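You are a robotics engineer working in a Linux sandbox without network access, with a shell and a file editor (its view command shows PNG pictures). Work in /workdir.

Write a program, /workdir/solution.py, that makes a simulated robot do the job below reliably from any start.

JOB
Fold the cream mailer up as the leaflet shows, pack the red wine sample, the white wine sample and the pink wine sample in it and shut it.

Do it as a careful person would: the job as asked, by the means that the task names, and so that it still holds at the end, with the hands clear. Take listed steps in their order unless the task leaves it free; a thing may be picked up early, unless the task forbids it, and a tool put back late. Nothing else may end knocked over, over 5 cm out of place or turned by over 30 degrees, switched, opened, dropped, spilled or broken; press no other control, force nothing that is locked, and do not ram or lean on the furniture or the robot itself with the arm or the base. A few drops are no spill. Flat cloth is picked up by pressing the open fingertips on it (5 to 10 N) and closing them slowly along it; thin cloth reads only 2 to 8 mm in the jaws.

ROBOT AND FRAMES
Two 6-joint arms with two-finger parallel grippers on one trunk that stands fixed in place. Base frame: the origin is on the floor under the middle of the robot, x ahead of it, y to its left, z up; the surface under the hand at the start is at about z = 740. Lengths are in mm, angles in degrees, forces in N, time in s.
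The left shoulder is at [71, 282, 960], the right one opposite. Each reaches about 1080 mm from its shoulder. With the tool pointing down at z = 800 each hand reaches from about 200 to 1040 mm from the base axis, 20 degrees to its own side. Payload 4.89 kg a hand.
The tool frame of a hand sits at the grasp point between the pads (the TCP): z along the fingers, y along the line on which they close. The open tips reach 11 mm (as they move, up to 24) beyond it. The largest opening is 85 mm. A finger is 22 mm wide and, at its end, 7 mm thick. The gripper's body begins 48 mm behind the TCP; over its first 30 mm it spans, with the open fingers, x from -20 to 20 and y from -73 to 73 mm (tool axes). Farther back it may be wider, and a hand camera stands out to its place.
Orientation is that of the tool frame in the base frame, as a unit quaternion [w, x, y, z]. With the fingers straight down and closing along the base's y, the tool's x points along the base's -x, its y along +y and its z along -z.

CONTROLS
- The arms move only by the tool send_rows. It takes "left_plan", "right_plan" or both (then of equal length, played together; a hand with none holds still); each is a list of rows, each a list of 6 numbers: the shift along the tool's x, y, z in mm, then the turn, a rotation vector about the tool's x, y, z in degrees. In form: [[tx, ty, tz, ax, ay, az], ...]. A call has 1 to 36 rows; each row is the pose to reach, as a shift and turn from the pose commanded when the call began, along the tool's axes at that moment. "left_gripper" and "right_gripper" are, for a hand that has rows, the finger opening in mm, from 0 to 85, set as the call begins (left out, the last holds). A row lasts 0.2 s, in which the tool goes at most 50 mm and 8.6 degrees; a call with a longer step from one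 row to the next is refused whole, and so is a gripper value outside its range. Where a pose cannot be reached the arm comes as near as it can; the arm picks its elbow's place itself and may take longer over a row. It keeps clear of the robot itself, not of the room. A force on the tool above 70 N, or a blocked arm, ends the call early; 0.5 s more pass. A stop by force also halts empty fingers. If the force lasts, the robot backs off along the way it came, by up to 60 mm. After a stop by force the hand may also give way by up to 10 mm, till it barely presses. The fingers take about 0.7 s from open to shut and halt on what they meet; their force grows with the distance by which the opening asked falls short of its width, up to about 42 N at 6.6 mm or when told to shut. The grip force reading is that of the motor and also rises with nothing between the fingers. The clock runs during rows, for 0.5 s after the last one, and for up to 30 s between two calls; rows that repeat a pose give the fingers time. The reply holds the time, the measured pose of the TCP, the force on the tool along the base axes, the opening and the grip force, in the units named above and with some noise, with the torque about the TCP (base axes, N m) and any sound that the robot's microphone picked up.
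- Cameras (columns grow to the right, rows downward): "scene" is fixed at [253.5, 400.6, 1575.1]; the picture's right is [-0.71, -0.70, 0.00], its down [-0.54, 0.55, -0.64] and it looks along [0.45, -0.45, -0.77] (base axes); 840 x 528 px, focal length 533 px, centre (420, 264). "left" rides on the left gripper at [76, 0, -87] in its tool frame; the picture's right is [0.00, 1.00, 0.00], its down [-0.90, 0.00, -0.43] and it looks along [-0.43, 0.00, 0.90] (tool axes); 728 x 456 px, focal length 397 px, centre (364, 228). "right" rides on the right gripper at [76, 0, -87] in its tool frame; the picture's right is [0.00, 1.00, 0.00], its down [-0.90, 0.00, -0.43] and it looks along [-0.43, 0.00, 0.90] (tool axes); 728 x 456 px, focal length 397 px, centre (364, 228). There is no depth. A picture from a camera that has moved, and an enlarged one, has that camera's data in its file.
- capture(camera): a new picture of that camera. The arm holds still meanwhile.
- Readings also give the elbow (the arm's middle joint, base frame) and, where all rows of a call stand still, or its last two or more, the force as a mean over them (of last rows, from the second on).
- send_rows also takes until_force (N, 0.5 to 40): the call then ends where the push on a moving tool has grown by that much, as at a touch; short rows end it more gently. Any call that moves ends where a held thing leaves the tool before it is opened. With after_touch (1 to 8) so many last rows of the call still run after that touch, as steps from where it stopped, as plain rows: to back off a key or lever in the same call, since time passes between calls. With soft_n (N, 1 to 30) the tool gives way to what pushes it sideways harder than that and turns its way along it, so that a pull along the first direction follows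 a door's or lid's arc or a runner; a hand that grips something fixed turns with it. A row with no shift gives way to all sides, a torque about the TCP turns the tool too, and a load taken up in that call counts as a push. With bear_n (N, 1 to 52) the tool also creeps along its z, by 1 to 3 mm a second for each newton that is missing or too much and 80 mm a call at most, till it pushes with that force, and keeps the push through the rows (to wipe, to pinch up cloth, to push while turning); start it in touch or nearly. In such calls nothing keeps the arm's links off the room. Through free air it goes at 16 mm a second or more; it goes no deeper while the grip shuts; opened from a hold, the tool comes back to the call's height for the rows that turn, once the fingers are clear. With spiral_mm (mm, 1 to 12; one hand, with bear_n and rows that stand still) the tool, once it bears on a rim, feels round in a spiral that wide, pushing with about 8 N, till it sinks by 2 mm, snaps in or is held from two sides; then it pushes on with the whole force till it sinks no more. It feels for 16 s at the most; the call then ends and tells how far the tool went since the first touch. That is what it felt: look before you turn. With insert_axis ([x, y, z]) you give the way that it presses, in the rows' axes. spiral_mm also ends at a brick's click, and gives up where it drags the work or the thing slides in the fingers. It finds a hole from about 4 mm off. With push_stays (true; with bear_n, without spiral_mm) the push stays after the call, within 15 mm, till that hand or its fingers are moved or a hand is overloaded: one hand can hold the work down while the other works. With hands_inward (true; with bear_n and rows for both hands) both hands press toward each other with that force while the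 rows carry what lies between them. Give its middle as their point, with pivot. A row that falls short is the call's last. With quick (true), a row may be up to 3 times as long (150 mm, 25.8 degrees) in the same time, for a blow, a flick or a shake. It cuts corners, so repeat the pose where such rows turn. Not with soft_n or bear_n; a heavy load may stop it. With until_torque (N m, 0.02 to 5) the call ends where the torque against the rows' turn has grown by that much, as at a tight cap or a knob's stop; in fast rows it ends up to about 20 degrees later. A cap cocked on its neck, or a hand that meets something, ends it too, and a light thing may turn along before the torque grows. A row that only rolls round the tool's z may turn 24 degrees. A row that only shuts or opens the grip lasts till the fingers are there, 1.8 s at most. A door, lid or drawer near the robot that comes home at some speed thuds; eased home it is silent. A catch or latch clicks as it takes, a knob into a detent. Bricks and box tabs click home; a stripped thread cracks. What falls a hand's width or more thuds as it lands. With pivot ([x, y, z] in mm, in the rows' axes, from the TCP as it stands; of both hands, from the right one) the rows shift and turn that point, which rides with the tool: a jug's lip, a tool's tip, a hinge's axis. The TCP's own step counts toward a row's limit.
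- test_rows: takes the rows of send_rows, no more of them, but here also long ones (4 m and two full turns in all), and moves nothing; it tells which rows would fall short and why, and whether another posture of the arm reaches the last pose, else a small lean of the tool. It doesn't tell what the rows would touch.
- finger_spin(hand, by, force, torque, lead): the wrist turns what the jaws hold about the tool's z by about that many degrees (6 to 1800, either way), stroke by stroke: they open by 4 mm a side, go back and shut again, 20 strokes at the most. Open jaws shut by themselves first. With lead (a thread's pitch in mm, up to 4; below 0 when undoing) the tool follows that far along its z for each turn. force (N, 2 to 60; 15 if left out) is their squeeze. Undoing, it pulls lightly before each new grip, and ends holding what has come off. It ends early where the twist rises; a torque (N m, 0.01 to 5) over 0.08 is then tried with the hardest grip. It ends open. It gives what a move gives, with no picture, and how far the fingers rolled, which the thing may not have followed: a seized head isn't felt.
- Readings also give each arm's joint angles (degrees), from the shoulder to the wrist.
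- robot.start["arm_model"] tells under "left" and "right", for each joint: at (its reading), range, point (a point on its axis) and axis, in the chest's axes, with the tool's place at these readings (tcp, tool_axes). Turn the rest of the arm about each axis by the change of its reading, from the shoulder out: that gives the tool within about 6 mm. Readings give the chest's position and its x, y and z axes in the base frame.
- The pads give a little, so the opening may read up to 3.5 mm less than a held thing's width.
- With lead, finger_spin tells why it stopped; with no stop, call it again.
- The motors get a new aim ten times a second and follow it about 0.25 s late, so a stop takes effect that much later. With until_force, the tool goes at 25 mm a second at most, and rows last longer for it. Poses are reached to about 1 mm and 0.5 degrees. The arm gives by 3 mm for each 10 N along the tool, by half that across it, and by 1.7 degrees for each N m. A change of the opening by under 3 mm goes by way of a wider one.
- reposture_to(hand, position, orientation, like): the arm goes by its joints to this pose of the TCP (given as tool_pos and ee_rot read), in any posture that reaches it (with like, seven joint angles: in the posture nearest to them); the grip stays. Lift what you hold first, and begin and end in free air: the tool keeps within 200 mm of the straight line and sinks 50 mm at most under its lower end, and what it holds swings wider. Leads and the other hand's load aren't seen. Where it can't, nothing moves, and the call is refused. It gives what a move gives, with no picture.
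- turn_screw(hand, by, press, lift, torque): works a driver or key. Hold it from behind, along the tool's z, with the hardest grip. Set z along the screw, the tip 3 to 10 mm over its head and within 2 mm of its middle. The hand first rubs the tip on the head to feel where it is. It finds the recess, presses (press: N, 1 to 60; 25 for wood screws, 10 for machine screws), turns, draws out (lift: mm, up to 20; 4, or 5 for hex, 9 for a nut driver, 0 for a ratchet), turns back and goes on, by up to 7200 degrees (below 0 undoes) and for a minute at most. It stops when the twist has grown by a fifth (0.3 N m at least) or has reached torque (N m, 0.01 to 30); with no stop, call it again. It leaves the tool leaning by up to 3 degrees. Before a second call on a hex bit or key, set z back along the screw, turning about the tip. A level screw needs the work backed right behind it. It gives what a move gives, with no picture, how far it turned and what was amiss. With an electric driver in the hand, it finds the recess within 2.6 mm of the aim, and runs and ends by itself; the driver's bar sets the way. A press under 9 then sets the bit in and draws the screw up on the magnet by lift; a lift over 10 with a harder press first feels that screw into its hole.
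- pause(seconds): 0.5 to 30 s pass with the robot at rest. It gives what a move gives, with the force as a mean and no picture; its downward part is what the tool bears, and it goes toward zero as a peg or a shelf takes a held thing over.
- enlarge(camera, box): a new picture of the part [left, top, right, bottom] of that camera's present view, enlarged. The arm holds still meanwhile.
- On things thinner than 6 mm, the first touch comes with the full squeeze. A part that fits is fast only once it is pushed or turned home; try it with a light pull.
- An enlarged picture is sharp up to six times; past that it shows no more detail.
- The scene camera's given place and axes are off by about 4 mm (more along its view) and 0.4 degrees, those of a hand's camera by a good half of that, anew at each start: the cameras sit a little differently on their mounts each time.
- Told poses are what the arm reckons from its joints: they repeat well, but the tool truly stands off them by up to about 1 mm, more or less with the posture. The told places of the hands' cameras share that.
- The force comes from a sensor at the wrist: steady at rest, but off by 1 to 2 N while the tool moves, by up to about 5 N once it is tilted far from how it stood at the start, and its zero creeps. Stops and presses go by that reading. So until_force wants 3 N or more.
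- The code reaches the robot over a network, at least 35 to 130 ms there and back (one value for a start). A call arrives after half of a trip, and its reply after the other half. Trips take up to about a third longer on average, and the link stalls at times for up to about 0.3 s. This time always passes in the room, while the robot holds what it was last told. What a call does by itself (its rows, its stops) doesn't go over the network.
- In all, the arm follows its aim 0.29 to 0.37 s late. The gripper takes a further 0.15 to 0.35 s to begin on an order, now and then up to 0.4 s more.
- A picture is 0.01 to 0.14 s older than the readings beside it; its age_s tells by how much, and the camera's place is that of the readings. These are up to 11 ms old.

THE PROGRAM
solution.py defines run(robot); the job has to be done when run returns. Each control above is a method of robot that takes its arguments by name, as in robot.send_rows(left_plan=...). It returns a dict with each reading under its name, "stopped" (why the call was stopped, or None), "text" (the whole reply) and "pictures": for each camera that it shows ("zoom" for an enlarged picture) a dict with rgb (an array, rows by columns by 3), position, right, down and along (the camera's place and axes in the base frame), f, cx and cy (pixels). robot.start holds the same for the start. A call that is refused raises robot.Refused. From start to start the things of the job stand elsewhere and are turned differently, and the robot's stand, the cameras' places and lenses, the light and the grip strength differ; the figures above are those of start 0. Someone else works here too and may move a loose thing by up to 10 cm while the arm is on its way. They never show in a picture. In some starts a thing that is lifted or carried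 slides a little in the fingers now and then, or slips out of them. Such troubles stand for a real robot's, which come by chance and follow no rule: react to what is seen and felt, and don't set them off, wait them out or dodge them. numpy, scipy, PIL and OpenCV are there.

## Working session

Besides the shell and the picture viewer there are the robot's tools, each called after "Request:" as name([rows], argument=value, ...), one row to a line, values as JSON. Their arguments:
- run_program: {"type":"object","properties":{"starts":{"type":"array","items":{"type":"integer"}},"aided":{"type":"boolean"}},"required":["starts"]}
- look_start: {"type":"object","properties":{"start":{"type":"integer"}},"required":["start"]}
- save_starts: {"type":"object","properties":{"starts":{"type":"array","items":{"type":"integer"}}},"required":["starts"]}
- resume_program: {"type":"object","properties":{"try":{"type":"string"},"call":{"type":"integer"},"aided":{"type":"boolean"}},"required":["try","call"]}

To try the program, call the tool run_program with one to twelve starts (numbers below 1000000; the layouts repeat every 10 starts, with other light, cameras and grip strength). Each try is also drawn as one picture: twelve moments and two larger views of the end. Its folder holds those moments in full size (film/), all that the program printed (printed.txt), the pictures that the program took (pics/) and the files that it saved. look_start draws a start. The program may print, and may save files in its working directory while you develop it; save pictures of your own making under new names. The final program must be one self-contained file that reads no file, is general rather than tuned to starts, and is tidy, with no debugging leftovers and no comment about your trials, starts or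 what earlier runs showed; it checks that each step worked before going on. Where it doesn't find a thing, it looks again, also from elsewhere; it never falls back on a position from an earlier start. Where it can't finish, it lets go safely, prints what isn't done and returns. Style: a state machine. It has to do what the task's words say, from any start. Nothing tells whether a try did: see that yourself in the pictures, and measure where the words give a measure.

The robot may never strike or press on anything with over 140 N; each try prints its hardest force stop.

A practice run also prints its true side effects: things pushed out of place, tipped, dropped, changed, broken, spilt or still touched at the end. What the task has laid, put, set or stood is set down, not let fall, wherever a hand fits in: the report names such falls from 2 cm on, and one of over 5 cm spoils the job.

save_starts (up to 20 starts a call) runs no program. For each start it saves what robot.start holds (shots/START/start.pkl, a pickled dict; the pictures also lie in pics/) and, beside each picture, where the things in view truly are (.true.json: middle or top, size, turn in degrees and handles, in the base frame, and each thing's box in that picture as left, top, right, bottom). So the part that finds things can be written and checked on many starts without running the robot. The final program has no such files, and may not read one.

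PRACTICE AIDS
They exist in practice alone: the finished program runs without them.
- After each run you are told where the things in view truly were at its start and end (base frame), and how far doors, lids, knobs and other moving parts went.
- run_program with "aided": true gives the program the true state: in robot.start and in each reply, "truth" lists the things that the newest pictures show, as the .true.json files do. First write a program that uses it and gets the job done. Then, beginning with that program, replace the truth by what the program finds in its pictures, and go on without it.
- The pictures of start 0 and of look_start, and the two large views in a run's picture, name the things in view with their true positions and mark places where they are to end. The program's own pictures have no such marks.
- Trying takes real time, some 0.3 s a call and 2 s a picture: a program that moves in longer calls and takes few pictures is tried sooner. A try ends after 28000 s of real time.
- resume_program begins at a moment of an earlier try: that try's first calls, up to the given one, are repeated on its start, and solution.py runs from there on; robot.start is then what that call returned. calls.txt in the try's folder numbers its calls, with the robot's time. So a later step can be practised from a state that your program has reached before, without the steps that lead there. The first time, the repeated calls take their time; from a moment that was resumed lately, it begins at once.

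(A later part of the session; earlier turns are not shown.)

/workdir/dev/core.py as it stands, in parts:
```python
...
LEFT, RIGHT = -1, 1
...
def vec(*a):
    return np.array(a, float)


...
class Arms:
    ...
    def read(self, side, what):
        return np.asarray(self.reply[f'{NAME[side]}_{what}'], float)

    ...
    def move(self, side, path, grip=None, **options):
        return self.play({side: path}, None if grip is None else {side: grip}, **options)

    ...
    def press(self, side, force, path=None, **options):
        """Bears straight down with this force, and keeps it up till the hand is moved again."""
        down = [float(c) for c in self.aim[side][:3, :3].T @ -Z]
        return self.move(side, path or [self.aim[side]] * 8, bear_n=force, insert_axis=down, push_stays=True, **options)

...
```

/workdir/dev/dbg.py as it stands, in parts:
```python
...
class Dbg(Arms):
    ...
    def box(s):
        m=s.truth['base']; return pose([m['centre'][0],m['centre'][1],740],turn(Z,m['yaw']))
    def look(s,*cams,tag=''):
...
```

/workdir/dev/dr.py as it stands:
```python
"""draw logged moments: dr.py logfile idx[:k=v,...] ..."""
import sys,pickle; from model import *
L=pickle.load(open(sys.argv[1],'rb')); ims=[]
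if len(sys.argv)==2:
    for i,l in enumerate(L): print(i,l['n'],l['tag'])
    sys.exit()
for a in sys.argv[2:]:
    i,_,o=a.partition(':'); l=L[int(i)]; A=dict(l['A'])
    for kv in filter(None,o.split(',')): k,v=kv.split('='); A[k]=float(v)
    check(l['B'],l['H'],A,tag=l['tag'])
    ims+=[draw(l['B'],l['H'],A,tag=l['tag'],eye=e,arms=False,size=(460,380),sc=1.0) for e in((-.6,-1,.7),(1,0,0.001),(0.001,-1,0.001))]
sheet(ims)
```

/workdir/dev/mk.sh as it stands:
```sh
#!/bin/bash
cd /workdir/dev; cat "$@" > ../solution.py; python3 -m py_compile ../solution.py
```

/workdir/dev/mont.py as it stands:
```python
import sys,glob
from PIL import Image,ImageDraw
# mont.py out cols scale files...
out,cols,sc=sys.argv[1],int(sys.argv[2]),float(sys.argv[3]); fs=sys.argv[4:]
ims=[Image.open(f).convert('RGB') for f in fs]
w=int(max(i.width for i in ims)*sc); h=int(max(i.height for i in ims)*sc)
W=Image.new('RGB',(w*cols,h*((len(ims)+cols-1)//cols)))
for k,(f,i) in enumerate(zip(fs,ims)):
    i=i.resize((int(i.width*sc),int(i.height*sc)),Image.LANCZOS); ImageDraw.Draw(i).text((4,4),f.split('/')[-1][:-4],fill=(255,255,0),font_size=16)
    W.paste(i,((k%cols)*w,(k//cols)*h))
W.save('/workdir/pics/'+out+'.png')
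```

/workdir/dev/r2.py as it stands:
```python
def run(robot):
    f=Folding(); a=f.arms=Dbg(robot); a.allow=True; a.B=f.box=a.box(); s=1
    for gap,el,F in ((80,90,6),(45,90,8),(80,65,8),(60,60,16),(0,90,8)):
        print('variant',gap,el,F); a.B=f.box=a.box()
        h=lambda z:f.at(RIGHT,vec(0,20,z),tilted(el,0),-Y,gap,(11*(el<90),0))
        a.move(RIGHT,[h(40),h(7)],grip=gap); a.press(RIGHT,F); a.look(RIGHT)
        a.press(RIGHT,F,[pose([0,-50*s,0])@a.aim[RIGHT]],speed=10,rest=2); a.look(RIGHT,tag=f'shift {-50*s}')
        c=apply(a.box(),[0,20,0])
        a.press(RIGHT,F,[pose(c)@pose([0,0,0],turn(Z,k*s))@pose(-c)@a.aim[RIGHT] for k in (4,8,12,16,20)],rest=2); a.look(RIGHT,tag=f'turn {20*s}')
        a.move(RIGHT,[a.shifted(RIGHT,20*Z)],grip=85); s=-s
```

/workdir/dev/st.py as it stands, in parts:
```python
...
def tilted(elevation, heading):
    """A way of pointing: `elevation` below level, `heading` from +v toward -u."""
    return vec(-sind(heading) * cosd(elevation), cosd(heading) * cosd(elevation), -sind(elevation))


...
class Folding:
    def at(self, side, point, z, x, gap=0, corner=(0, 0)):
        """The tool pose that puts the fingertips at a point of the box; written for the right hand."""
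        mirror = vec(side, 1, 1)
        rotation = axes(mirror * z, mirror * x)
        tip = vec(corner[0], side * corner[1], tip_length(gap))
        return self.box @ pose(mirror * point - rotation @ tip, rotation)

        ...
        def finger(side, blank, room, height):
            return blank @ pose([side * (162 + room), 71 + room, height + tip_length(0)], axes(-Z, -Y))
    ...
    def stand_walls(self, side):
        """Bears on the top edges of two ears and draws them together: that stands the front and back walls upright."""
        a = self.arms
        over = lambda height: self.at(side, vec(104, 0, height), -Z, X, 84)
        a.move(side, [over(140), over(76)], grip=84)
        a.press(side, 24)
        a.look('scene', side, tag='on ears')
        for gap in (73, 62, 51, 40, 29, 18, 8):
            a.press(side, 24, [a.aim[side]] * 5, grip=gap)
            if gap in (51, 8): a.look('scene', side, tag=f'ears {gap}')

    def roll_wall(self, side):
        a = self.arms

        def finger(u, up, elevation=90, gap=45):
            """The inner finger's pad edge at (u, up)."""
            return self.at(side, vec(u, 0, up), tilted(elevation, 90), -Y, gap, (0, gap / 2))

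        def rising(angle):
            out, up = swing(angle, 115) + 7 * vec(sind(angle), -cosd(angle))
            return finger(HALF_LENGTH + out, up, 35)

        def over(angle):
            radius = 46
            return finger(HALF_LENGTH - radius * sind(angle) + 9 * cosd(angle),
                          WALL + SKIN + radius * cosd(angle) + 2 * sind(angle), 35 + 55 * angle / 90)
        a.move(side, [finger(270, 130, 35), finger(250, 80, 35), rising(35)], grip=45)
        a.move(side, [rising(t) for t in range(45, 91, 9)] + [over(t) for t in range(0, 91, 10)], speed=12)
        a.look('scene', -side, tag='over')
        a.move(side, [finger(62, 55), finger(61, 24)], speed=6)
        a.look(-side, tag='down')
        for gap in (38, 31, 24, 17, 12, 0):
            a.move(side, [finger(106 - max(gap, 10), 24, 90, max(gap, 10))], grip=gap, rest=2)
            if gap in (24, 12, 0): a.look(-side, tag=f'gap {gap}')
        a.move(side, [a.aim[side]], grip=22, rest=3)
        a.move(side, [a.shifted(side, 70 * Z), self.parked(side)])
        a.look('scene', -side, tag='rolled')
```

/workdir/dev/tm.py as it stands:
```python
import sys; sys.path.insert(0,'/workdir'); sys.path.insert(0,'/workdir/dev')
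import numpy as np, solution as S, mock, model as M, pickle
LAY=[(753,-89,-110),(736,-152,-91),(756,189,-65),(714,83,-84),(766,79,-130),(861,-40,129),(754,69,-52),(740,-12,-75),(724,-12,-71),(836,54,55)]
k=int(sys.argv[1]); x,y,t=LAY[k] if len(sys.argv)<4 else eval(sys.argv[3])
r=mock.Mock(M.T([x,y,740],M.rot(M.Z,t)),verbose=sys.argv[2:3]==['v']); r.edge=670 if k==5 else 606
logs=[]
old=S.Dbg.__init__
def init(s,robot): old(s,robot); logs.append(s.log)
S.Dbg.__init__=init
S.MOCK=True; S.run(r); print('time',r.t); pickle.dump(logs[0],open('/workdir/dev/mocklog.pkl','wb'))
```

Request:
run_program(starts=[3], aided=true)

```text
start 3: the program ran to its end; ended at 221 s after 93 calls; force stops 0; side effects: club box front is still touched; club box right front ear is still touched; club box right dust is still touched; club box right back ear is still touched; picture: runs/018_start3/film.png
truly, at the start (base frame, mm): cream mailer middle [714.0, 83.0, 741.0], turned -84.0 degrees; red wine sample middle [801.0, 374.0, 748.0], turned -155.0 degrees; cream mailer inside top [718.0, 84.0, 743.0], turned -84.0 degrees; white wine sample middle [1004.0, 289.0, 748.0], turned -152.0 degrees; pink wine sample middle [980.0, -104.0, 748.0], turned -32.0 degrees; cream mailer left front ear middle [611.0, 198.0, 741.0], turned to -0.0 degrees (shut 90.0, open 0.0); cream mailer left inner wall middle [691.0, 289.0, 741.0], turned to 0.0 degrees (shut 90.0, open 0.0); cream mailer left wall top middle [695.0, 254.0, 741.0], turned to 0.0 degrees (shut 90.0, open 0.0); cream mailer left outer wall middle [699.0, 218.0, 741.0], turned to -0.0 degrees (shut 90.0, open 0.0); cream mailer right front ear middle [639.0, -52.0, 741.0], turned to -0.0 degrees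 (shut 90.0, open 0.0); cream mailer right inner wall middle [737.0, -123.0, 741.0], turned to 0.0 degrees (shut 90.0, open 0.0); cream mailer right wall top middle [734.0, -88.0, 741.0], turned to 0.0 degrees (shut 90.0, open 0.0); cream mailer front wall middle [624.0, 73.0, 741.0], turned to 0.0 degrees (shut 90.0, open 0.0); cream mailer left back ear middle [789.0, 218.0, 741.0], turned to 0.0 degrees (shut 90.0, open 0.0); cream mailer right outer wall middle [730.0, -52.0, 741.0], turned to -0.0 degrees (shut 90.0, open 0.0); cream mailer right back ear middle [818.0, -32.0, 741.0], turned to 0.0 degrees (shut 90.0, open 0.0)
truly, at the end (base frame, mm): cream mailer middle [641.0, 63.0, 741.0], turned -91.0 degrees; red wine sample middle [801.0, 374.0, 748.0], turned -155.0 degrees; cream mailer inside top [645.0, 63.0, 743.0], turned -91.0 degrees; white wine sample middle [1004.0, 289.0, 748.0], turned -152.0 degrees; pink wine sample middle [980.0, -104.0, 748.0], turned -32.0 degrees; cream mailer right outer wall middle [640.0, -66.0, 762.0], turned to 39.4 degrees (shut 90.0, open 0.0); cream mailer right front ear middle [608.0, -38.0, 772.0], turned to 86.2 degrees (shut 90.0, open 0.0); cream mailer right back ear middle [680.0, -41.0, 778.0], turned to 81.8 degrees (shut 90.0, open 0.0); cream mailer right wall top middle [639.0, -93.0, 785.0], turned to 1.2 degrees (shut 90.0, open 0.0); cream mailer right inner wall middle [639.0, -120.0, 809.0], turned to 1.2 degrees (shut 90.0, open 0.0); cream mailer right lid wing middle [729.0, -54.0, 860.0], turned to -1.7 degrees (shut 90.0, open 0.0); cream mailer front wall middle [583.0, 63.0, 774.0], turned to 90.5 degrees (shut 90.0, open 0.0); cream mailer back wall middle [707.0, 62.0, 773.0], turned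 to 76.8 degrees (shut 90.0, open 0.0); cream mailer lid middle [729.0, 62.0, 860.0], turned to -1.9 degrees (shut 90.0, open 0.0); cream mailer left inner wall middle [643.0, 243.0, 811.0], turned to 1.3 degrees (shut 90.0, open 0.0); cream mailer left front ear middle [610.0, 165.0, 772.0], turned to 86.4 degrees (shut 90.0, open 0.0)
truly, parts that move: cream mailer left front ear turns from 90 (shut) to 0 (open) degrees: -0 at the start, -2.9 to 157.8 on the way, 86.4 at the end; cream mailer left inner wall turns from 90 (shut) to 0 (open) degrees: 0 at the start, 0 to 5.1 on the way, 1.3 at the end; cream mailer left wall top turns from 90 (shut) to 0 (open) degrees: 0 at the start, 0 to 6 on the way, 1.3 at the end; cream mailer left outer wall turns from 90 (shut) to 0 (open) degrees: -0 at the start, -0 to 93.1 on the way, 44.2 at the end; cream mailer right front ear turns from 90 (shut) to 0 (open) degrees: -0 at the start, -2.9 to 161.4 on the way, 86.2 at the end; cream mailer right inner wall turns from 90 (shut) to 0 (open) degrees: 0 at the start, 0 to 5 on the way, 1.2 at the end; cream mailer right wall top turns from 90 (shut) to 0 (open) degrees: 0 at the start, 0 to 6.1 on the way, 1.2 at the end; cream mailer front wall turns from 90 (shut) to 0 (open) degrees: 0 at the start, 0 to 136.1 on the way, 90.5 at the end
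  1.7  5.6] F[ 0.1 -3.1 26.2] g33.2 
#69 LOOK outer pushed bw=59 fw=64 lbe=96 lfe=97 liw=5 low=93 lwt=6 rbe=81 rfe=83 row=45 rwt=1 ([640.0, 63.0, 741.0], -91.0, 0)
#70 t=162.0 (331) | l[-203.7  -84.7   44.1] F[-1.2 -0.8 -0.5] g0.0 | r[30.7  1.7  5.5] F[ 0.2 -3.2 26.4] g33.5 
#72 LOOK outer bw=59 fw=64 lfe=81 liw=1 low=44 lwt=1 rbe=81 rfe=83 riw=1 row=45 rwt=1 ([640.0, 63.0, 741.0], -91.0, 0)
#73 t=164.8 (339) | l[-270.   -61.   210.1] F[-0.4  0.   0.4] g0.0 | r[30.7  1.8  5.6] F[-0.7 -3.5 27. ] g33.2 
#74 t=166.2 (341) | l[-270.7  -59.8  209.7] F[-0.6  0.   0.3] g0.0 | r[31.2  0.1 11.7] F[-0.5  0.1  0.6] g31.9 ['stopped in row 2 (right hand): the held thing left the tool; the commanded pose is now the measured one']
#75 t=167.4 (342) | l[-270.8  -59.8  209.7] F[-0.4  0.1  0.4] g0.0 | r[30.7  1.9 24.8] F[-0.7  0.2  0.2] g31.9 
#76 t=168.7 (344) | l[-270.7  -59.9  209.7] F[-0.6  0.   0.5] g0.0 | r[ 31.8   1.8 139.9] F[-0.7  0.2  0.4] g31.9 
#78 LOOK  bw=59 fw=64 lbe=82 lfe=81 lid=-0 liw=1 llw=0 rbe=81 rfe=83 rlw=1 row=45 tf=-0 ([640.0, 63.0, 741.0], -90.0, 0)
#79 t=170.8 (349) | l[-270.8  -59.9  209.7] F[-1.   0.   0.6] g0.0 | r[104.3   0.3  76. ] F[-0.3 -0.2  0.6] g84.0 
#80 t=173.8 (354) | l[-270.7  -60.1  209.9] F[-0.9  0.   0.1] g0.0 | r[103.7   2.1  52.4] F[ 0.3  0.5 12.8] g87.7 
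#82 LOOK on ears bw=78 fw=85 lbe=82 lfe=81 lid=-3 liw=1 low=44 lwt=1 rbe=81 rfe=84 riw=1 rlw=-0 row=45 rwt=1 tf=-0 ([640.0, 63.0, 741.0], -91.0, 0)
#83 t=180.7 (370) | l[-270.7  -60.5  210.2] F[-0.2 -0.2  0.3] g0.0 | r[102.9   1.8  37.6] F[ 0.8 -1.4 23.6] g87.1 
#84 t=187.3 (382) | l[-270.7  -60.4  210.2] F[-0.4 -0.1  0.1] g0.0 | r[102.8   1.8  37.5] F[ 0.5 -1.1 23.8] g87.1 
#85 t=193.8 (395) | l[-270.7  -60.4  210.2] F[-0.4 -0.1  0. ] g0.0 | r[102.8   1.7  37.4] F[ 0.1 -0.6 23.6] g87.1 
#87 LOOK ears 51 bw=77 fw=91 lfe=86 lid=-2 liw=1 rbe=82 rfe=86 riw=1 rlw=-2 row=40 rwt=1 ([641.0, 63.0, 741.0], -91.0, 0)
#88 t=200.8 (413) | l[-270.7  -60.4  210.2] F[-0.9  0.   0.4] g0.0 | r[102.9   1.7  37.3] F[ 0.2 -2.  24.7] g87.1 
#89 t=207.3 (427) | l[-270.7  -60.5  210.2] F[-0.3  0.1 -0.1] g0.0 | r[103.1   1.6  37.3] F[-1.1 -1.7 26.2] g87.1 
#90 t=213.9 (442) | l[-270.6  -60.4  210.2] F[-0.3  0.   0.4] g0.0 | r[102.8   1.4  37.3] F[ 0.7 -0.1 24. ] g87.1 
#91 t=220.5 (456) | l[-270.7  -60.4  210.2] F[-0.8  0.2  0.6] g0.0 | r[102.8   1.7  37.3] F[ 0.5 -0.1 22. ] g87.1 
#93 LOOK ears 8 bw=77 fw=90 lfe=86 lid=-2 liw=1 rbe=82 rfe=86 riw=1 rlw=-2 row=39 rwt=1 ([641.0, 63.0, 741.0], -91.0, 0)
```

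```bash
cd /workdir; cut -c1-215 runs/018_start3/printed.txt | sed -n 13,62p; tail -25 runs/018_start3/calls.txt | cut -c1-200; python3 dev/mont.py m 3 0.7 $(ls runs/018_start3/pics/*.png | grep -v 000_ | tail -12)
```

```text
#14 t=28.9 (52) | l[-5.1 -1.2 79.3] F[-0.7 -1.4 -1.2] g70.4 | r[206.  128.7 167.7] F[-0.9  0.5  1. ] g80.0 
#15 t=30.6 (55) | l[-5.2 -1.2 16.8] F[-1.  -0.8 -0.8] g70.4 | r[205.6 129.5 167.8] F[-0.8  0.4  1.3] g80.0 
#16 t=33.6 (60) | l[-5.  -1.3 11.3] F[-2.   0.8 32.3] g72.5 | r[205.9 128.9 168.3] F[-0.9  0.4  1. ] g80.0 
#17 t=38.0 (69) | l[-5.  -1.4 11.3] F[-1.1 -1.4 30.3] g72.5 | r[126.9 189.6  12.5] F[-1.5  1.   0.6] g0.0 
#18 t=43.0 (81) | l[-5.  -1.4 11.3] F[-0.3 -0.6 30. ] g72.5 | r[ 77.1  48.  129.5] F[0.1 2.2 1.2] g0.0 
#19 t=46.5 (90) | l[-5.1 -1.4 11.3] F[-1.2 -1.2 29.6] g72.5 | r[75.3 30.6 43.9] F[-1.9  5.6  5.3] g0.0 
#20 LOOK 140 bw=136 fw=1 lbe=-2 lid=-3 llw=0 low=0 rbe=-2 riw=0 rlw=1 row=0 rwt=0 ([637.0, 62.0, 741.0], -90.0, 0)
#21 t=51.7 (103) | l[-5.1 -1.4 11.3] F[-1.1 -1.3 29.5] g72.5 | r[200.4 130.9 159.1] F[-1.5  0.4  0.8] g0.0 
#22 LOOK back up bw=65 fw=1 lbe=-1 lfe=0 lid=-0 low=0 lwt=0 rbe=-1 rfe=0 rlw=1 row=0 ([637.0, 62.0, 741.0], -90.0, 0)
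#23 t=53.3 (107) | l[-5.5 -0.4 15.5] F[-0.8 -1.1 -1.6] g69.8 | r[200.3 131.4 158.7] F[-1.1  0.   0.7] g0.0 ['stopped in row 2 (left hand): the held thing left the tool; the commanded pose is now the measured one']
#24 t=54.5 (108) | l[-5.3 -1.3 30.6] F[-0.7 -1.3 -1.6] g69.8 | r[200.3 131.4 158.7] F[-1.   0.2  0.8] g0.0 
#25 t=57.9 (113) | l[ -60.1 -150.4  -26.8] F[-0.5 -1.4 -0.6] g0.0 | r[231.2   0.7 159. ] F[-0.2  0.   0.4] g0.0 
#26 t=60.5 (116) | l[ -60.2 -151.4  -26.8] F[-1.  -0.9 -0.8] g0.0 | r[29.8 18.3  8.4] F[-0.3  0.1  0.6] g49.6 
#27 t=63.0 (121) | l[ -60.2 -151.9  -26.4] F[-0.9 -0.8 -1. ] g0.0 | r[29.5 18.4  2.5] F[ 2.1 -7.9 25.3] g52.4 
#28 t=68.0 (133) | l[-53.1 -22.2  37.7] F[-2.  -6.8  1.6] g0.0 | r[29.6 20.1  2.4] F[ 1.9 -2.  25.1] g52.4 
#29 t=71.5 (141) | l[-146.3 -104.9  103.3] F[-1.  -1.1  0.2] g0.0 | r[29.6 20.1  2.4] F[ 1.9 -1.9 25.5] g52.4 
#30 LOOK front up bw=64 fw=69 lbe=-1 lfe=-1 lid=-0 low=0 rbe=-1 rfe=-1 rlw=1 row=0 rwt=0 ([639.0, 63.0, 741.0], -91.0, 0)
#31 t=75.0 (150) | l[-134.5  -96.2   27.8] F[-1.2 -0.6  1.4] g0.0 | r[30.2 18.6  2.4] F[ 1.2 -1.7 25.4] g52.4 
#32 t=79.8 (161) | l[-59.5 -39.7  21.9] F[-2.   0.3  1.5] g0.0 | r[30.2 18.7  2.4] F[ 2.  -1.4 25.2] g52.4 
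#33 t=81.9 (166) | l[-199.4   -0.2   90. ] F[-1.5 -0.7  0.8] g0.0 | r[30.2 18.7  2.4] F[ 2.2 -1.2 24.8] g52.4 
#34 t=84.1 (171) | l[-135.9   97.3   28.7] F[-1.  -0.2  1.1] g0.0 | r[30.1 18.7  2.4] F[ 1.5 -1.  24.1] g52.4 
#35 t=88.9 (182) | l[-59.7  41.2  22.1] F[-1.8 -1.9  0.5] g0.0 | r[30.2 18.7  2.4] F[ 1.6 -1.4 24.7] g52.4 
#36 t=91.0 (188) | l[-199.5    0.    90.7] F[-1.2 -0.3  1. ] g0.0 | r[30.2 18.8  2.3] F[ 2.3 -2.6 26.7] g52.7 
#37 LOOK ears bw=58 fw=65 lbe=82 lfe=81 lid=-0 liw=0 low=0 lwt=0 rbe=-1 rfe=-1 row=0 ([639.0, 63.0, 741.0], -90.0, 0)
#38 t=92.5 (193) | l[-199.2    0.5   89.9] F[-1.  -0.7  1. ] g0.0 | r[31.5 16.9  5.6] F[-0.1  0.4 -0.2] g49.6 ['stopped in row 2 (right hand): the held thing left the tool; the commanded pose is now the measured one
#39 t=93.7 (194) | l[-199.3    0.5   90. ] F[-1.2 -0.6  1.3] g0.0 | r[30.4 16.3 21.8] F[-0.1  0.3  0.1] g49.6 
#40 t=96.5 (197) | l[-199.1    0.6   89.9] F[-1.3 -0.3  1.2] g0.0 | r[270.3 -59.5 212.5] F[-0.2  0.6 -0.5] g49.6 
#41 t=98.7 (200) | l[-268.5  -59.6  210.2] F[-0.3  0.1  0. ] g0.0 | r[269.8 -59.7 212.1] F[-0.3  0.2  0.1] g49.6 
#42 LOOK  lbe=82 lfe=81 liw=0 llw=0 low=-0 lwt=0 rfe=-1 riw=0 rlw=1 row=0 rwt=0 ([639.0, 63.0, 742.0], -91.0, 0)
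#43 t=102.6 (206) | l[-30.9   1.1  11.2] F[-0.9 -0.2  1.2] g31.9 | r[269.7 -59.8 212.2] F[-0.2 -0.  -0.3] g49.6 
#44 t=105.0 (209) | l[-31.    2.    5.6] F[-2.3 -3.8 25.5] g33.5 | r[269.8 -60.1 212.7] F[-0.1  0.1  0. ] g49.6 
#45 t=107.9 (216) | l[-30.9   2.    5.6] F[-1.  -3.7 24.4] g33.2 | r[134.9 -97.2  28.1] F[-1.   1.1  1.1] g0.0 
#46 t=112.7 (226) | l[-30.9   2.1   5.7] F[-2.3 -3.6 24.9] g33.2 | r[ 60.4 -40.6  22. ] F[-0.1  1.1  1.5] g0.0 
#47 t=115.7 (233) | l[-30.9   2.2   5.7] F[-2.4 -3.7 25.1] g33.2 | r[199.3   0.3  88.9] F[-1.4  0.5  0.9] g0.0 
#48 t=118.8 (238) | l[-30.9   2.3   5.6] F[-2.9 -4.5 25.6] g33.5 | r[136.4  96.9  27.9] F[-0.9  0.9  1.2] g0.0 
#49 t=123.6 (249) | l[-30.9   2.4   5.6] F[-2.4 -4.4 25.2] g33.5 | r[60.5 41.4 21.8] F[-1.1 -0.3  0.5] g0.0 
#50 t=125.7 (254) | l[-30.9   2.4   5.5] F[-1.5 -3.  25. ] g33.2 | r[200.    0.5  89.1] F[-1.5  0.5  0.4] g0.0 
#51 LOOK ears bw=59 fw=64 lbe=82 lfe=81 low=0 lwt=0 rbe=81 rfe=83 riw=-0 row=0 rwt=0 ([639.0, 62.0, 741.0], -90.0, 0)
#52 t=129.9 (263) | l[-30.9   2.4   5.7] F[-0.1 -3.3 24.8] g33.2 | r[204.8 -46.7 -26.6] F[-0.5  0.8 -0.8] g0.0 
#53 t=134.3 (274) | l[-30.9   2.6   5.7] F[ 0.  -2.7 25.2] g33.2 | r[100.8 -39.5 103.7] F[ 1.1  0.9 -1.7] g0.0 
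#55 LOOK outer pushed bw=59 fw=64 lbe=82 lfe=81 low=0 lwt=0 rbe=97 rfe=99 riw=5 row=94 rwt=6 ([640.0, 62.0, 741.0], -90.0, 0)
#56 t=136.3 (281) | l[-30.8   2.9   5.8] F[-0.5 -3.2 25.2] g33.2 | r[202.9 -84.2  42.4] F[-1.1  1.1 -1. ] g0.0 
#58 LOOK outer bw=59 fw=64 lbe=82 lfe=81 lid=-0 low=0 lwt=0 rfe=83 riw=1 row=45 rwt=1 ([640.0, 62.0, 741.0], -90.0, 0)
#59 t=139.3 (289) | l[-30.8   2.9   5.8] F[-2.5 -2.9 25.4] g33.2 | r[270.1 -59.5 209.3] F[-0.2  0.3  0.1] g0.0 
#60 t=140.7 (292) | l[-30.7   1.   11.2] F[-1.2  0.2  1.1] g31.9 | r[269.9 -59.5 208.3] F[-0.1  0.4 -0.3] g0.0 ['stopped in row 2 (left hand): the held thing left the tool; the commanded pose is now the measured one
#61 t=141.8 (293) | l[-31.1   1.9  25.8] F[-0.9 -0.1  0.9] g31.9 | r[269.9 -59.4 208.3] F[-0.1 -0.1 -0.2] g0.0 
#62 t=145.6 (297) | l[-270.7  -60.1  210.7] F[-0.6  0.2  0.2] g31.9 | r[269.9 -59.5 208.3] F[-0.2  0.2 -0.2] g0.0 
#63 LOOK  lfe=81 liw=0 llw=0 low=0 lwt=0 rbe=81 rfe=83 riw=1 rlw=1 row=45 rwt=1 ([640.0, 63.0, 741.0], -90.0, 0)
#64 t=150.4 (304) | l[-271.5  -56.3  210.6] F[-0.8 -0.1  0.3] g31.9 | r[31.1  0.6 10.9] F[-0.3  0.2  0.5] g31.9 
#65 t=152.8 (308) | l[-271.5  -56.9  211. ] F[-0.7  0.   0.1] g31.9 | r[30.7  1.2  5.5] F[ 0.1 -2.6 25.6] g33.2 
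69 160.2 s capture
70 162.0 s send_rows
71 162.1 s capture
72 162.2 s capture
73 164.8 s send_rows
74 166.2 s send_rows
75 167.4 s send_rows
76 168.7 s send_rows
77 168.9 s capture
78 169.0 s capture
79 170.8 s send_rows
80 173.8 s send_rows
81 173.9 s capture
82 174.1 s capture
83 180.7 s send_rows
84 187.3 s send_rows
85 193.8 s send_rows
86 194.0 s capture
87 194.2 s capture
88 200.8 s send_rows
89 207.3 s send_rows
90 213.9 s send_rows
91 220.5 s send_rows
92 220.6 s capture
93 220.8 s capture
```

View /workdir/pics/m.png

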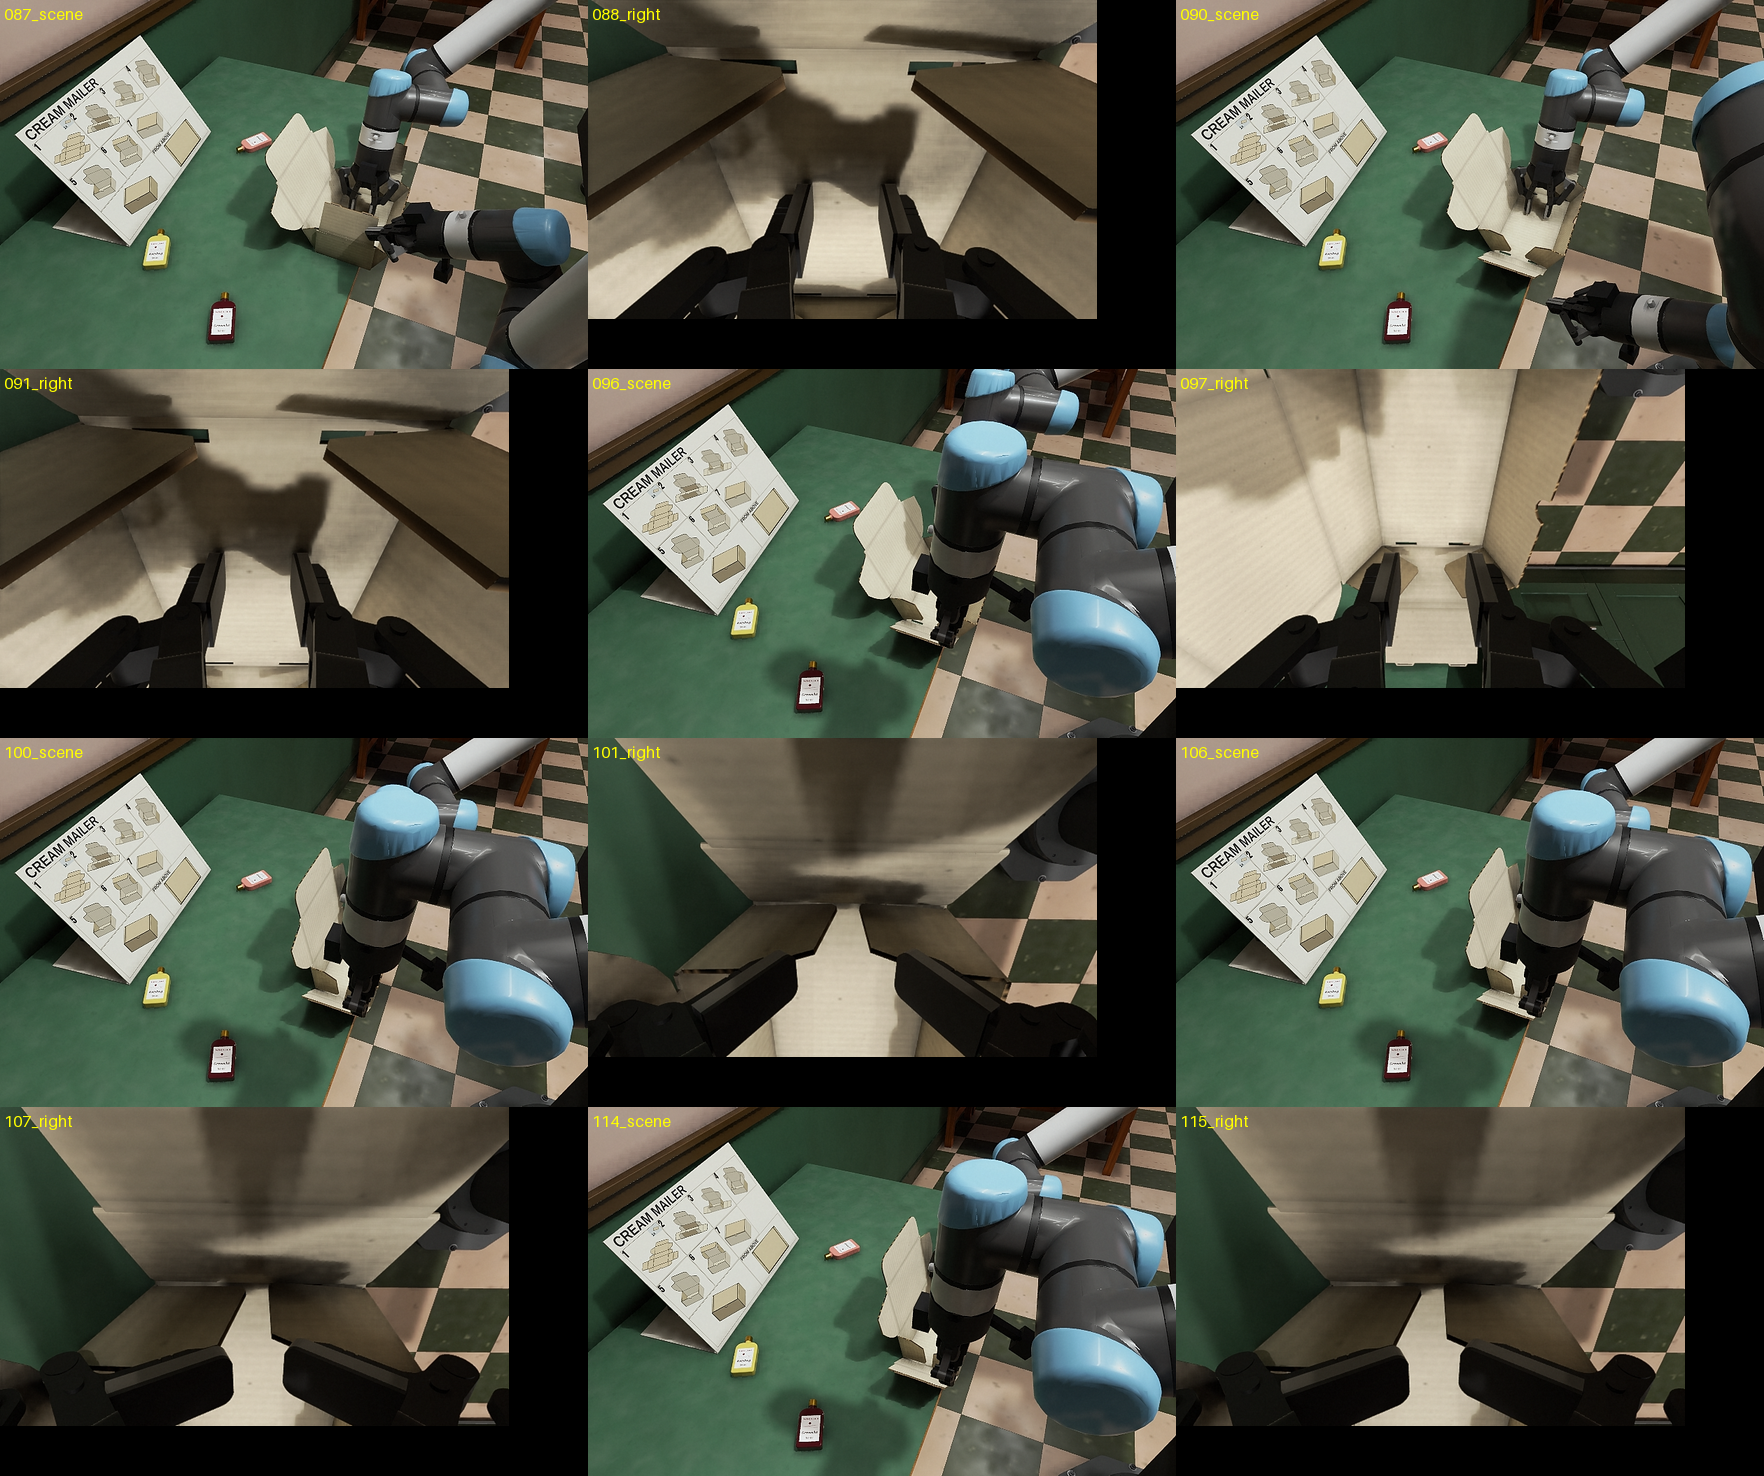

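```bash
cd /workdir/dev; python3 - <<'E'
s=open('st.py').read()
a=s.index('        over = lambda height'); b=s.index('    def roll_wall(')
s=s[:a]+'''        over = lambda height, gap: self.at(side, vec(103, 0, height), -Z, X, gap)
        a.move(side, [over(140, 80), over(76, 80), over(68.5, 80)], grip=80)
        for gap, height in ((64, 66), (48, 63), (33, 59), (20, 55), (9, 51)):
            a.move(side, [over(height, gap)], grip=gap, rest=1)
            if gap in (48, 9): a.look(side, tag=f'ears {gap}')
        a.press(side, 20)
        a.look(side, tag='stood')

'''+s[b:]
s=s.replace("def finger(u, up, elevation=90, gap=45):","def finger(u, up, elevation=90, gap=52):").replace("vec(u, 0, up), tilted(elevation, 90), -Y, gap, (0, gap / 2))","vec(u, -5, up), tilted(elevation, 90), -Y, gap, (0, gap / 2))")
s=s.replace("rising(35)], grip=45)","rising(35)], grip=52)").replace("[finger(62, 55), finger(61, 24)]","[finger(57, 55), finger(57, 24)]").replace("for gap in (38, 31, 24, 17, 12, 0):","for gap in (40, 30, 20, 12, 0):").replace("if gap in (24, 12, 0)","if gap in (20, 12, 0)")
open('st.py','w').write(s)
open('r2.py','w').write('''
def run(robot):
    f=Folding(); a=f.arms=Dbg(robot); f.edge=606
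    a.look(RIGHT); a.B=f.box=a.box()
    f.stand_walls(RIGHT); f.roll_wall(LEFT)
''')
E
./mk.sh core.py dbg.py st.py r2.py; python3 tm.py 3 q "(640,63,-90)" | cut -c1-150; python3 dr.py mocklog.pkl 4:bw=90,fw=90,lfe=90,rfe=90,lbe=90,rbe=90,row=45,low=90,lwt=45,liw=45 5:bw=90,fw=90,lfe=90,rfe=90,lbe=90,rbe=90,row=45,low=90,lwt=75,liw=65 8:bw=90,fw=90,lfe=90,rfe=90,lbe=90,rbe=90,row=45,low=90,lwt=90,liw=90
```

```text
#1 LOOK   ([np.float64(640.0), np.float64(63.0), np.float64(740.0)], np.float64(-89.99999999999999), 0)
#5 LOOK ears 48  ([np.float64(640.0), np.float64(63.0), np.float64(740.0)], np.float64(-89.99999999999999), 0)
#9 LOOK ears 9  ([np.float64(640.0), np.float64(63.0), np.float64(740.0)], np.float64(-89.99999999999999), 0)
#11 LOOK stood  ([np.float64(640.0), np.float64(63.0), np.float64(740.0)], np.float64(-89.99999999999999), 0)
#15 LOOK over  ([np.float64(640.0), np.float64(63.0), np.float64(740.0)], np.float64(-89.99999999999999), 0)
#17 LOOK down  ([np.float64(640.0), np.float64(63.0), np.float64(740.0)], np.float64(-89.99999999999999), 0)
#21 LOOK gap 20  ([np.float64(640.0), np.float64(63.0), np.float64(740.0)], np.float64(-89.99999999999999), 0)
#23 LOOK gap 12  ([np.float64(640.0), np.float64(63.0), np.float64(740.0)], np.float64(-89.99999999999999), 0)
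#25 LOOK gap 0  ([np.float64(640.0), np.float64(63.0), np.float64(740.0)], np.float64(-89.99999999999999), 0)
#29 LOOK rolled  ([np.float64(640.0), np.float64(63.0), np.float64(740.0)], np.float64(-89.99999999999999), 0)
time 30.599999999999994
over | l D534 q[ 13  31  98 130  90 -13] lid:plug2.1 tf:plug2.1 low:pad5.1 lwt:pad5.1 liw:pad-1.0 llw:plug2.1 | r D588 q[ 22  39  88 127  90  68] lid:drv-1.4 rfe:pad-0.8 rbe:pad-0.8 rlw:drv-1.4 | grips 58 arms 85
down | l D527 q[ 13  36 100 135  90 -13] lid:plug2.1 low:pad4.4 liw:pad0.4 llw:plug2.1 | r D588 q[ 22  39  88 127  90  68] lid:drv-1.4 rfe:pad-0.8 rbe:pad-0.8 rlw:drv-1.4 | grips 66 arms 83
gap 0 | l D520 q[ 12  34 101 136  90 -12] lid:plug2.1 lfe:pad-1.3 lbe:pad-0.8 low:pad-1.4 lwt:spr-1.4 liw:spr-1.3 llw:plug2.1 | r D588 q[ 22  39  88 127  90  68] lid:drv-1.4 rfe:pad-0.8 rbe:pad-0.8 rlw:drv-1.4 | grips 92 arms 101
```

View /workdir/pics/v.png

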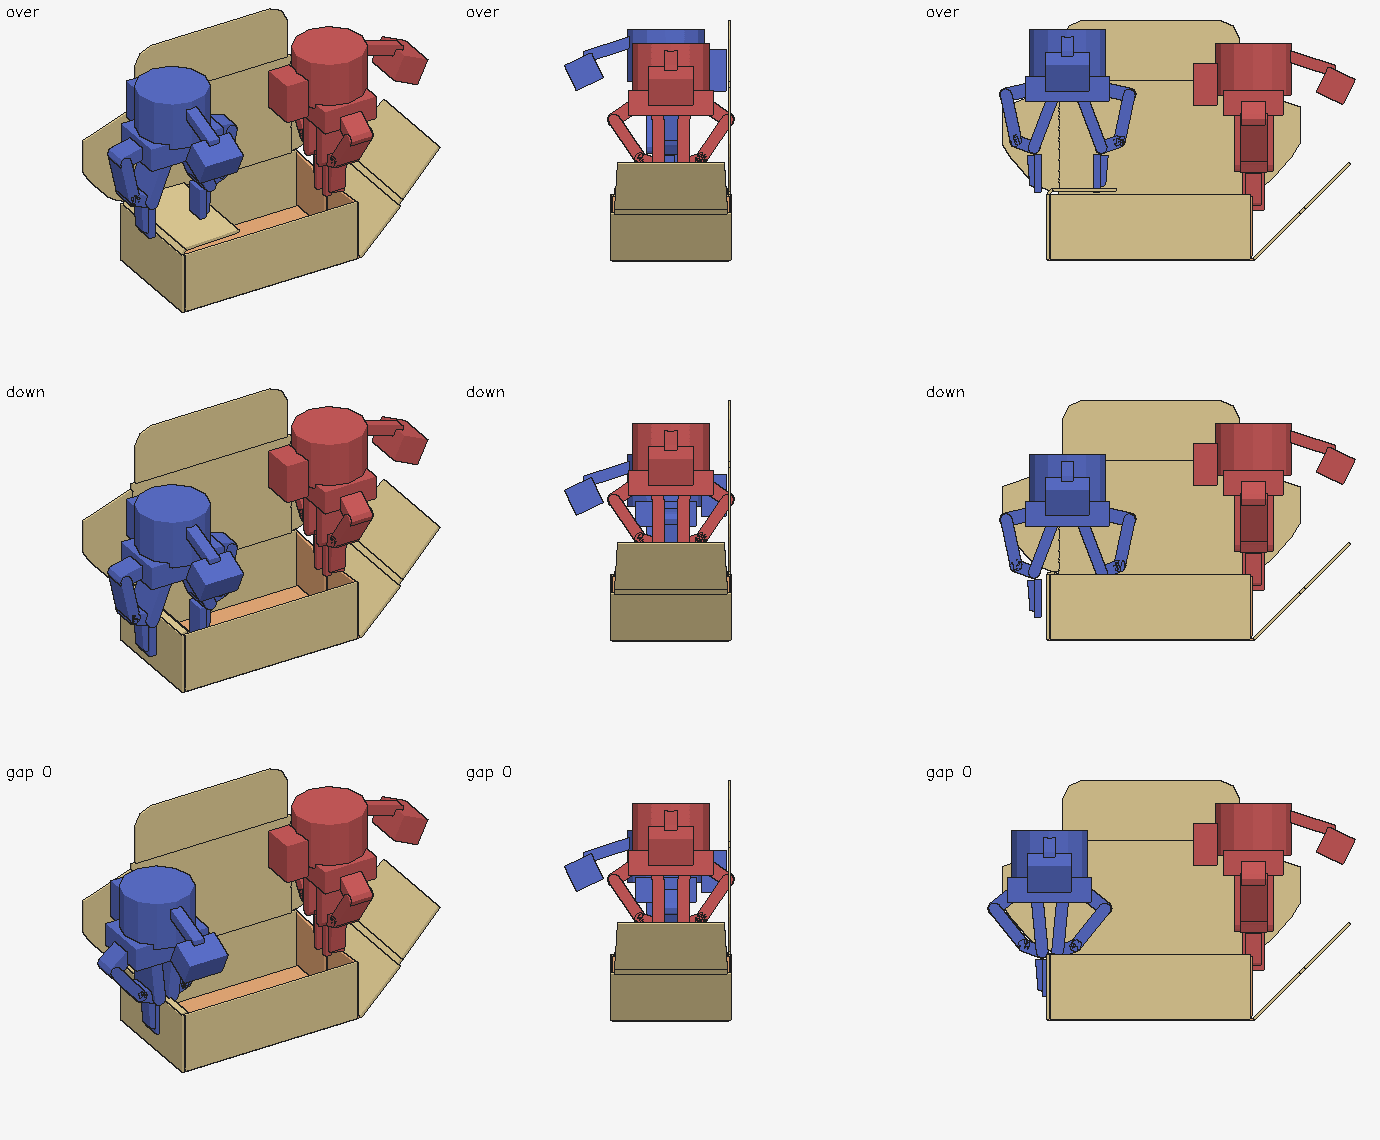

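```bash
cd /workdir/dev; sed -i 's/\[finger(57, 55), finger(57, 24)\]/[finger(57, 55), finger(57, 28)]/; s/finger(106 - max(gap, 10), 24, 90/finger(105 - max(gap, 10), 29, 90/' st.py; ./mk.sh core.py dbg.py st.py r2.py; grep -n "def roll_wall" -A28 st.py | tail -12
```

```text
222-                          WALL + SKIN + radius * cosd(angle) + 2 * sind(angle), 35 + 55 * angle / 90)
223-        a.move(side, [finger(270, 130, 35), finger(250, 80, 35), rising(35)], grip=52)
224-        a.move(side, [rising(t) for t in range(45, 91, 9)] + [over(t) for t in range(0, 91, 10)], speed=12)
225-        a.look('scene', -side, tag='over')
226-        a.move(side, [finger(57, 55), finger(57, 28)], speed=6)
227-        a.look(-side, tag='down')
228-        for gap in (40, 30, 20, 12, 0):
229-            a.move(side, [finger(105 - max(gap, 10), 29, 90, max(gap, 10))], grip=gap, rest=2)
230-            if gap in (20, 12, 0): a.look(-side, tag=f'gap {gap}')
231-        a.move(side, [a.aim[side]], grip=22, rest=3)
232-        a.move(side, [a.shifted(side, 70 * Z), self.parked(side)])
233-        a.look('scene', -side, tag='rolled')
```

Request:
resume_program(try="018_start3", call=78, aided=true)

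```text
start 3: the program ran to its end; ended at 209 s after 30 calls; force stops 0; side effects: club box left side is still touched; club box left inner is still touched; club box lid is still touched; club box right dust is still touched; club box right back ear is still touched; picture: runs/019_start3/film.png
truly, at the start (base frame, mm): cream mailer middle [714.0, 83.0, 741.0], turned -84.0 degrees; red wine sample middle [801.0, 374.0, 748.0], turned -155.0 degrees; cream mailer inside top [718.0, 84.0, 743.0], turned -84.0 degrees; white wine sample middle [1004.0, 289.0, 748.0], turned -152.0 degrees; pink wine sample middle [980.0, -104.0, 748.0], turned -32.0 degrees; cream mailer left front ear middle [611.0, 198.0, 741.0], turned to -0.0 degrees (shut 90.0, open 0.0); cream mailer left inner wall middle [691.0, 289.0, 741.0], turned to 0.0 degrees (shut 90.0, open 0.0); cream mailer left wall top middle [695.0, 254.0, 741.0], turned to 0.0 degrees (shut 90.0, open 0.0); cream mailer left outer wall middle [699.0, 218.0, 741.0], turned to -0.0 degrees (shut 90.0, open 0.0); cream mailer right front ear middle [639.0, -52.0, 741.0], turned to -0.0 degrees (shut 90.0, open 0.0); cream mailer right inner wall middle [737.0, -123.0, 741.0], turned to 0.0 degrees (shut 90.0, open 0.0); cream mailer right wall top middle [734.0, -88.0, 741.0], turned to 0.0 degrees (shut 90.0, open 0.0); cream mailer front wall middle [624.0, 73.0, 741.0], turned to 0.0 degrees (shut 90.0, open 0.0); cream mailer left back ear middle [789.0, 218.0, 741.0], turned to 0.0 degrees (shut 90.0, open 0.0); cream mailer right outer wall middle [730.0, -52.0, 741.0], turned to -0.0 degrees (shut 90.0, open 0.0); cream mailer right back ear middle [818.0, -32.0, 741.0], turned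 to 0.0 degrees (shut 90.0, open 0.0)
truly, at the end (base frame, mm): cream mailer middle [643.0, 63.0, 742.0], turned -90.0 degrees; red wine sample middle [801.0, 374.0, 748.0], turned -155.0 degrees; cream mailer inside top [647.0, 63.0, 743.0], turned -90.0 degrees; white wine sample middle [1004.0, 289.0, 748.0], turned -152.0 degrees; pink wine sample middle [980.0, -104.0, 748.0], turned -32.0 degrees; cream mailer left wall top middle [643.0, 165.0, 810.0], turned to 24.9 degrees (shut 90.0, open 0.0); cream mailer left inner wall middle [643.0, 141.0, 791.0], turned to 110.3 degrees (shut 90.0, open 0.0); cream mailer left outer wall middle [643.0, 167.0, 775.0], turned to 89.5 degrees (shut 90.0, open 0.0); cream mailer right back ear middle [674.0, -42.0, 772.0], turned to 79.7 degrees (shut 90.0, open 0.0); cream mailer left front ear middle [599.0, 164.0, 780.0], turned to 89.3 degrees (shut 90.0, open 0.0); cream mailer right front ear middle [598.0, -40.0, 779.0], turned to 83.0 degrees (shut 90.0, open 0.0); cream mailer right outer wall middle [642.0, -73.0, 745.0], turned to 5.7 degrees (shut 90.0, open 0.0); cream mailer right lid wing middle [704.0, -54.0, 864.0], turned to -1.4 degrees (shut 90.0, open 0.0); cream mailer right wall top middle [641.0, -108.0, 748.0], turned to 1.1 degrees (shut 90.0, open 0.0); cream mailer left lid wing middle [706.0, 178.0, 864.0], turned to -1.5 degrees (shut 90.0, open 0.0); cream mailer front wall middle [573.0, 64.0, 772.0], turned to 70.9 degrees (shut 90.0, open 0.0)
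truly, parts that move: cream mailer left front ear turns from 90 (shut) to 0 (open) degrees: -0 at the start, -2.9 to 157.8 on the way, 89.3 at the end; cream mailer left inner wall turns from 90 (shut) to 0 (open) degrees: 0 at the start, 0 to 110.7 on the way, 110.3 at the end; cream mailer left wall top turns from 90 (shut) to 0 (open) degrees: 0 at the start, 0 to 48.3 on the way, 24.9 at the end; cream mailer left outer wall turns from 90 (shut) to 0 (open) degrees: -0 at the start, -0 to 93.1 on the way, 89.5 at the end; cream mailer right front ear turns from 90 (shut) to 0 (open) degrees: -0 at the start, -2.9 to 161.4 on the way, 83 at the end; cream mailer right inner wall turns from 90 (shut) to 0 (open) degrees: 0 at the start, 0 to 5 on the way, 1.2 at the end; cream mailer right wall top turns from 90 (shut) to 0 (open) degrees: 0 at the start, 0 to 6.1 on the way, 1.1 at the end; cream mailer front wall turns from 90 (shut) to 0 (open) degrees: 0 at the start, 0 to 136.1 on the way, 70.9 at the end
0.1 -1.   3.6] g8.7 
#9 LOOK ears 9 bw=85 fw=70 lid=-0 liw=1 rbe=80 rfe=83 riw=1 rlw=1 row=40 rwt=1 tf=-0 ([641.0, 62.0, 741.0], -90.0, 0)
#10 t=185.9 (27) | l[-270.7  -60.2  209.9] F[-0.8  0.1  0.3] g0.0 | r[101.6   1.3  41.8] F[ 0.8 -2.  14.3] g11.2 
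#11 LOOK stood bw=92 fw=70 lid=-9 liw=1 rbe=80 rfe=83 riw=1 rlw=-1 row=0 rwt=1 tf=-0 ([641.0, 63.0, 741.0], -90.0, 0)
#12 t=189.1 (34) | l[-217.4   -5.3   39.7] F[-1.6 -0.6  0.9] g52.4 | r[101.6   1.5  41.3] F[ 0.1 -2.8 18.9] g12.1 
#13 t=194.3 (46) | l[-83.3  -4.8  71.3] F[-1.4  1.2  3.1] g52.7 | r[101.4   1.8  41.5] F[-1.3 -1.6 20.8] g12.1 
#15 LOOK over lbe=90 lfe=91 liw=44 llw=-2 low=88 lwt=48 rbe=80 rfe=83 rlw=-1 row=3 rwt=1 ([642.0, 63.0, 741.0], -90.0, 0)
#16 t=197.6 (54) | l[-79.6  -4.6  35.9] F[ 6.4 -1.4 11.7] g58.0 | r[101.3   1.8  41.6] F[-0.7 -1.7 20.3] g12.1 
#17 LOOK down lbe=90 lfe=89 liw=102 llw=-2 low=89 lwt=28 rbe=80 rfe=83 rlw=-1 row=6 rwt=1 ([642.0, 63.0, 741.0], -90.0, 0)
#18 t=199.2 (59) | l[-81.1  -4.6  37.4] F[ 7.1 -0.2 10.9] g53.6 | r[101.3   1.7  41.6] F[-1. -2. 20.] g12.1 
#19 t=200.6 (62) | l[-85.   -4.1  43. ] F[-7.8 -3.9 10.6] g43.1 | r[101.1   1.8  41.5] F[ 0.2 -2.6 19.9] g12.1 ['stopped in row 3 (left hand): the held thing left the tool; the commanded pose is now the measured one']
#20 t=202.2 (65) | l[-87.2  -3.7  44.4] F[-2.3 -7.4 38.9] g36.0 | r[101.3   1.3  41.2] F[ 1.  -2.4 20. ] g12.1 
#21 t=203.6 (68) | l[-88.8  -3.6  44.4] F[ 8.9 -6.1 38.1] g32.5 | r[101.3   1.4  41.2] F[ 0.2 -2.3 20. ] g12.1 
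#22 LOOK gap 20 lbe=90 lfe=89 liw=110 llw=-2 low=90 lwt=26 rbe=80 rfe=83 rlw=-1 row=6 rwt=1 ([642.0, 63.0, 741.0], -90.0, 0)
#23 t=205.2 (72) | l[-89.   -3.6  44.2] F[17.4 -3.9 36.2] g31.9 | r[101.2   1.4  41.2] F[-0.7 -2.2 20. ] g12.1 
#24 LOOK gap 12 lbe=90 lfe=89 liw=110 llw=-2 low=90 lwt=26 rbe=80 rfe=83 rlw=-1 row=6 rwt=1 ([642.0, 63.0, 741.0], -90.0, 0)
#25 t=206.7 (77) | l[-89.5  -3.5  43.5] F[20.2 -5.  35.9] g31.6 | r[101.3   1.1  41.1] F[-3.1 -1.5 19.4] g12.1 
#26 LOOK gap 0 lbe=90 lfe=89 liw=111 llw=-2 low=90 lwt=26 rbe=80 rfe=83 rlw=-1 row=6 rwt=1 ([642.0, 63.0, 741.0], -90.0, 0)
#27 t=208.6 (81) | l[-88.9  -3.5  44.8] F[-2.   0.5  2.9] g32.5 | r[101.5   1.3  41. ] F[ 1.  -4.4 19.8] g12.4 ["left hand out of reach, approached as far as the arm can: row 1 (row 1: the arm can't take that pose from this posture; short by 0.0 mm and 3.0 degree"]
#30 LOOK ABORT fw=71 lbe=90 lfe=89 liw=110 llw=-2 low=90 lwt=25 rbe=80 rfe=83 rlw=-1 row=6 rwt=1 ([643.0, 63.0, 742.0], -90.0, 0)
```

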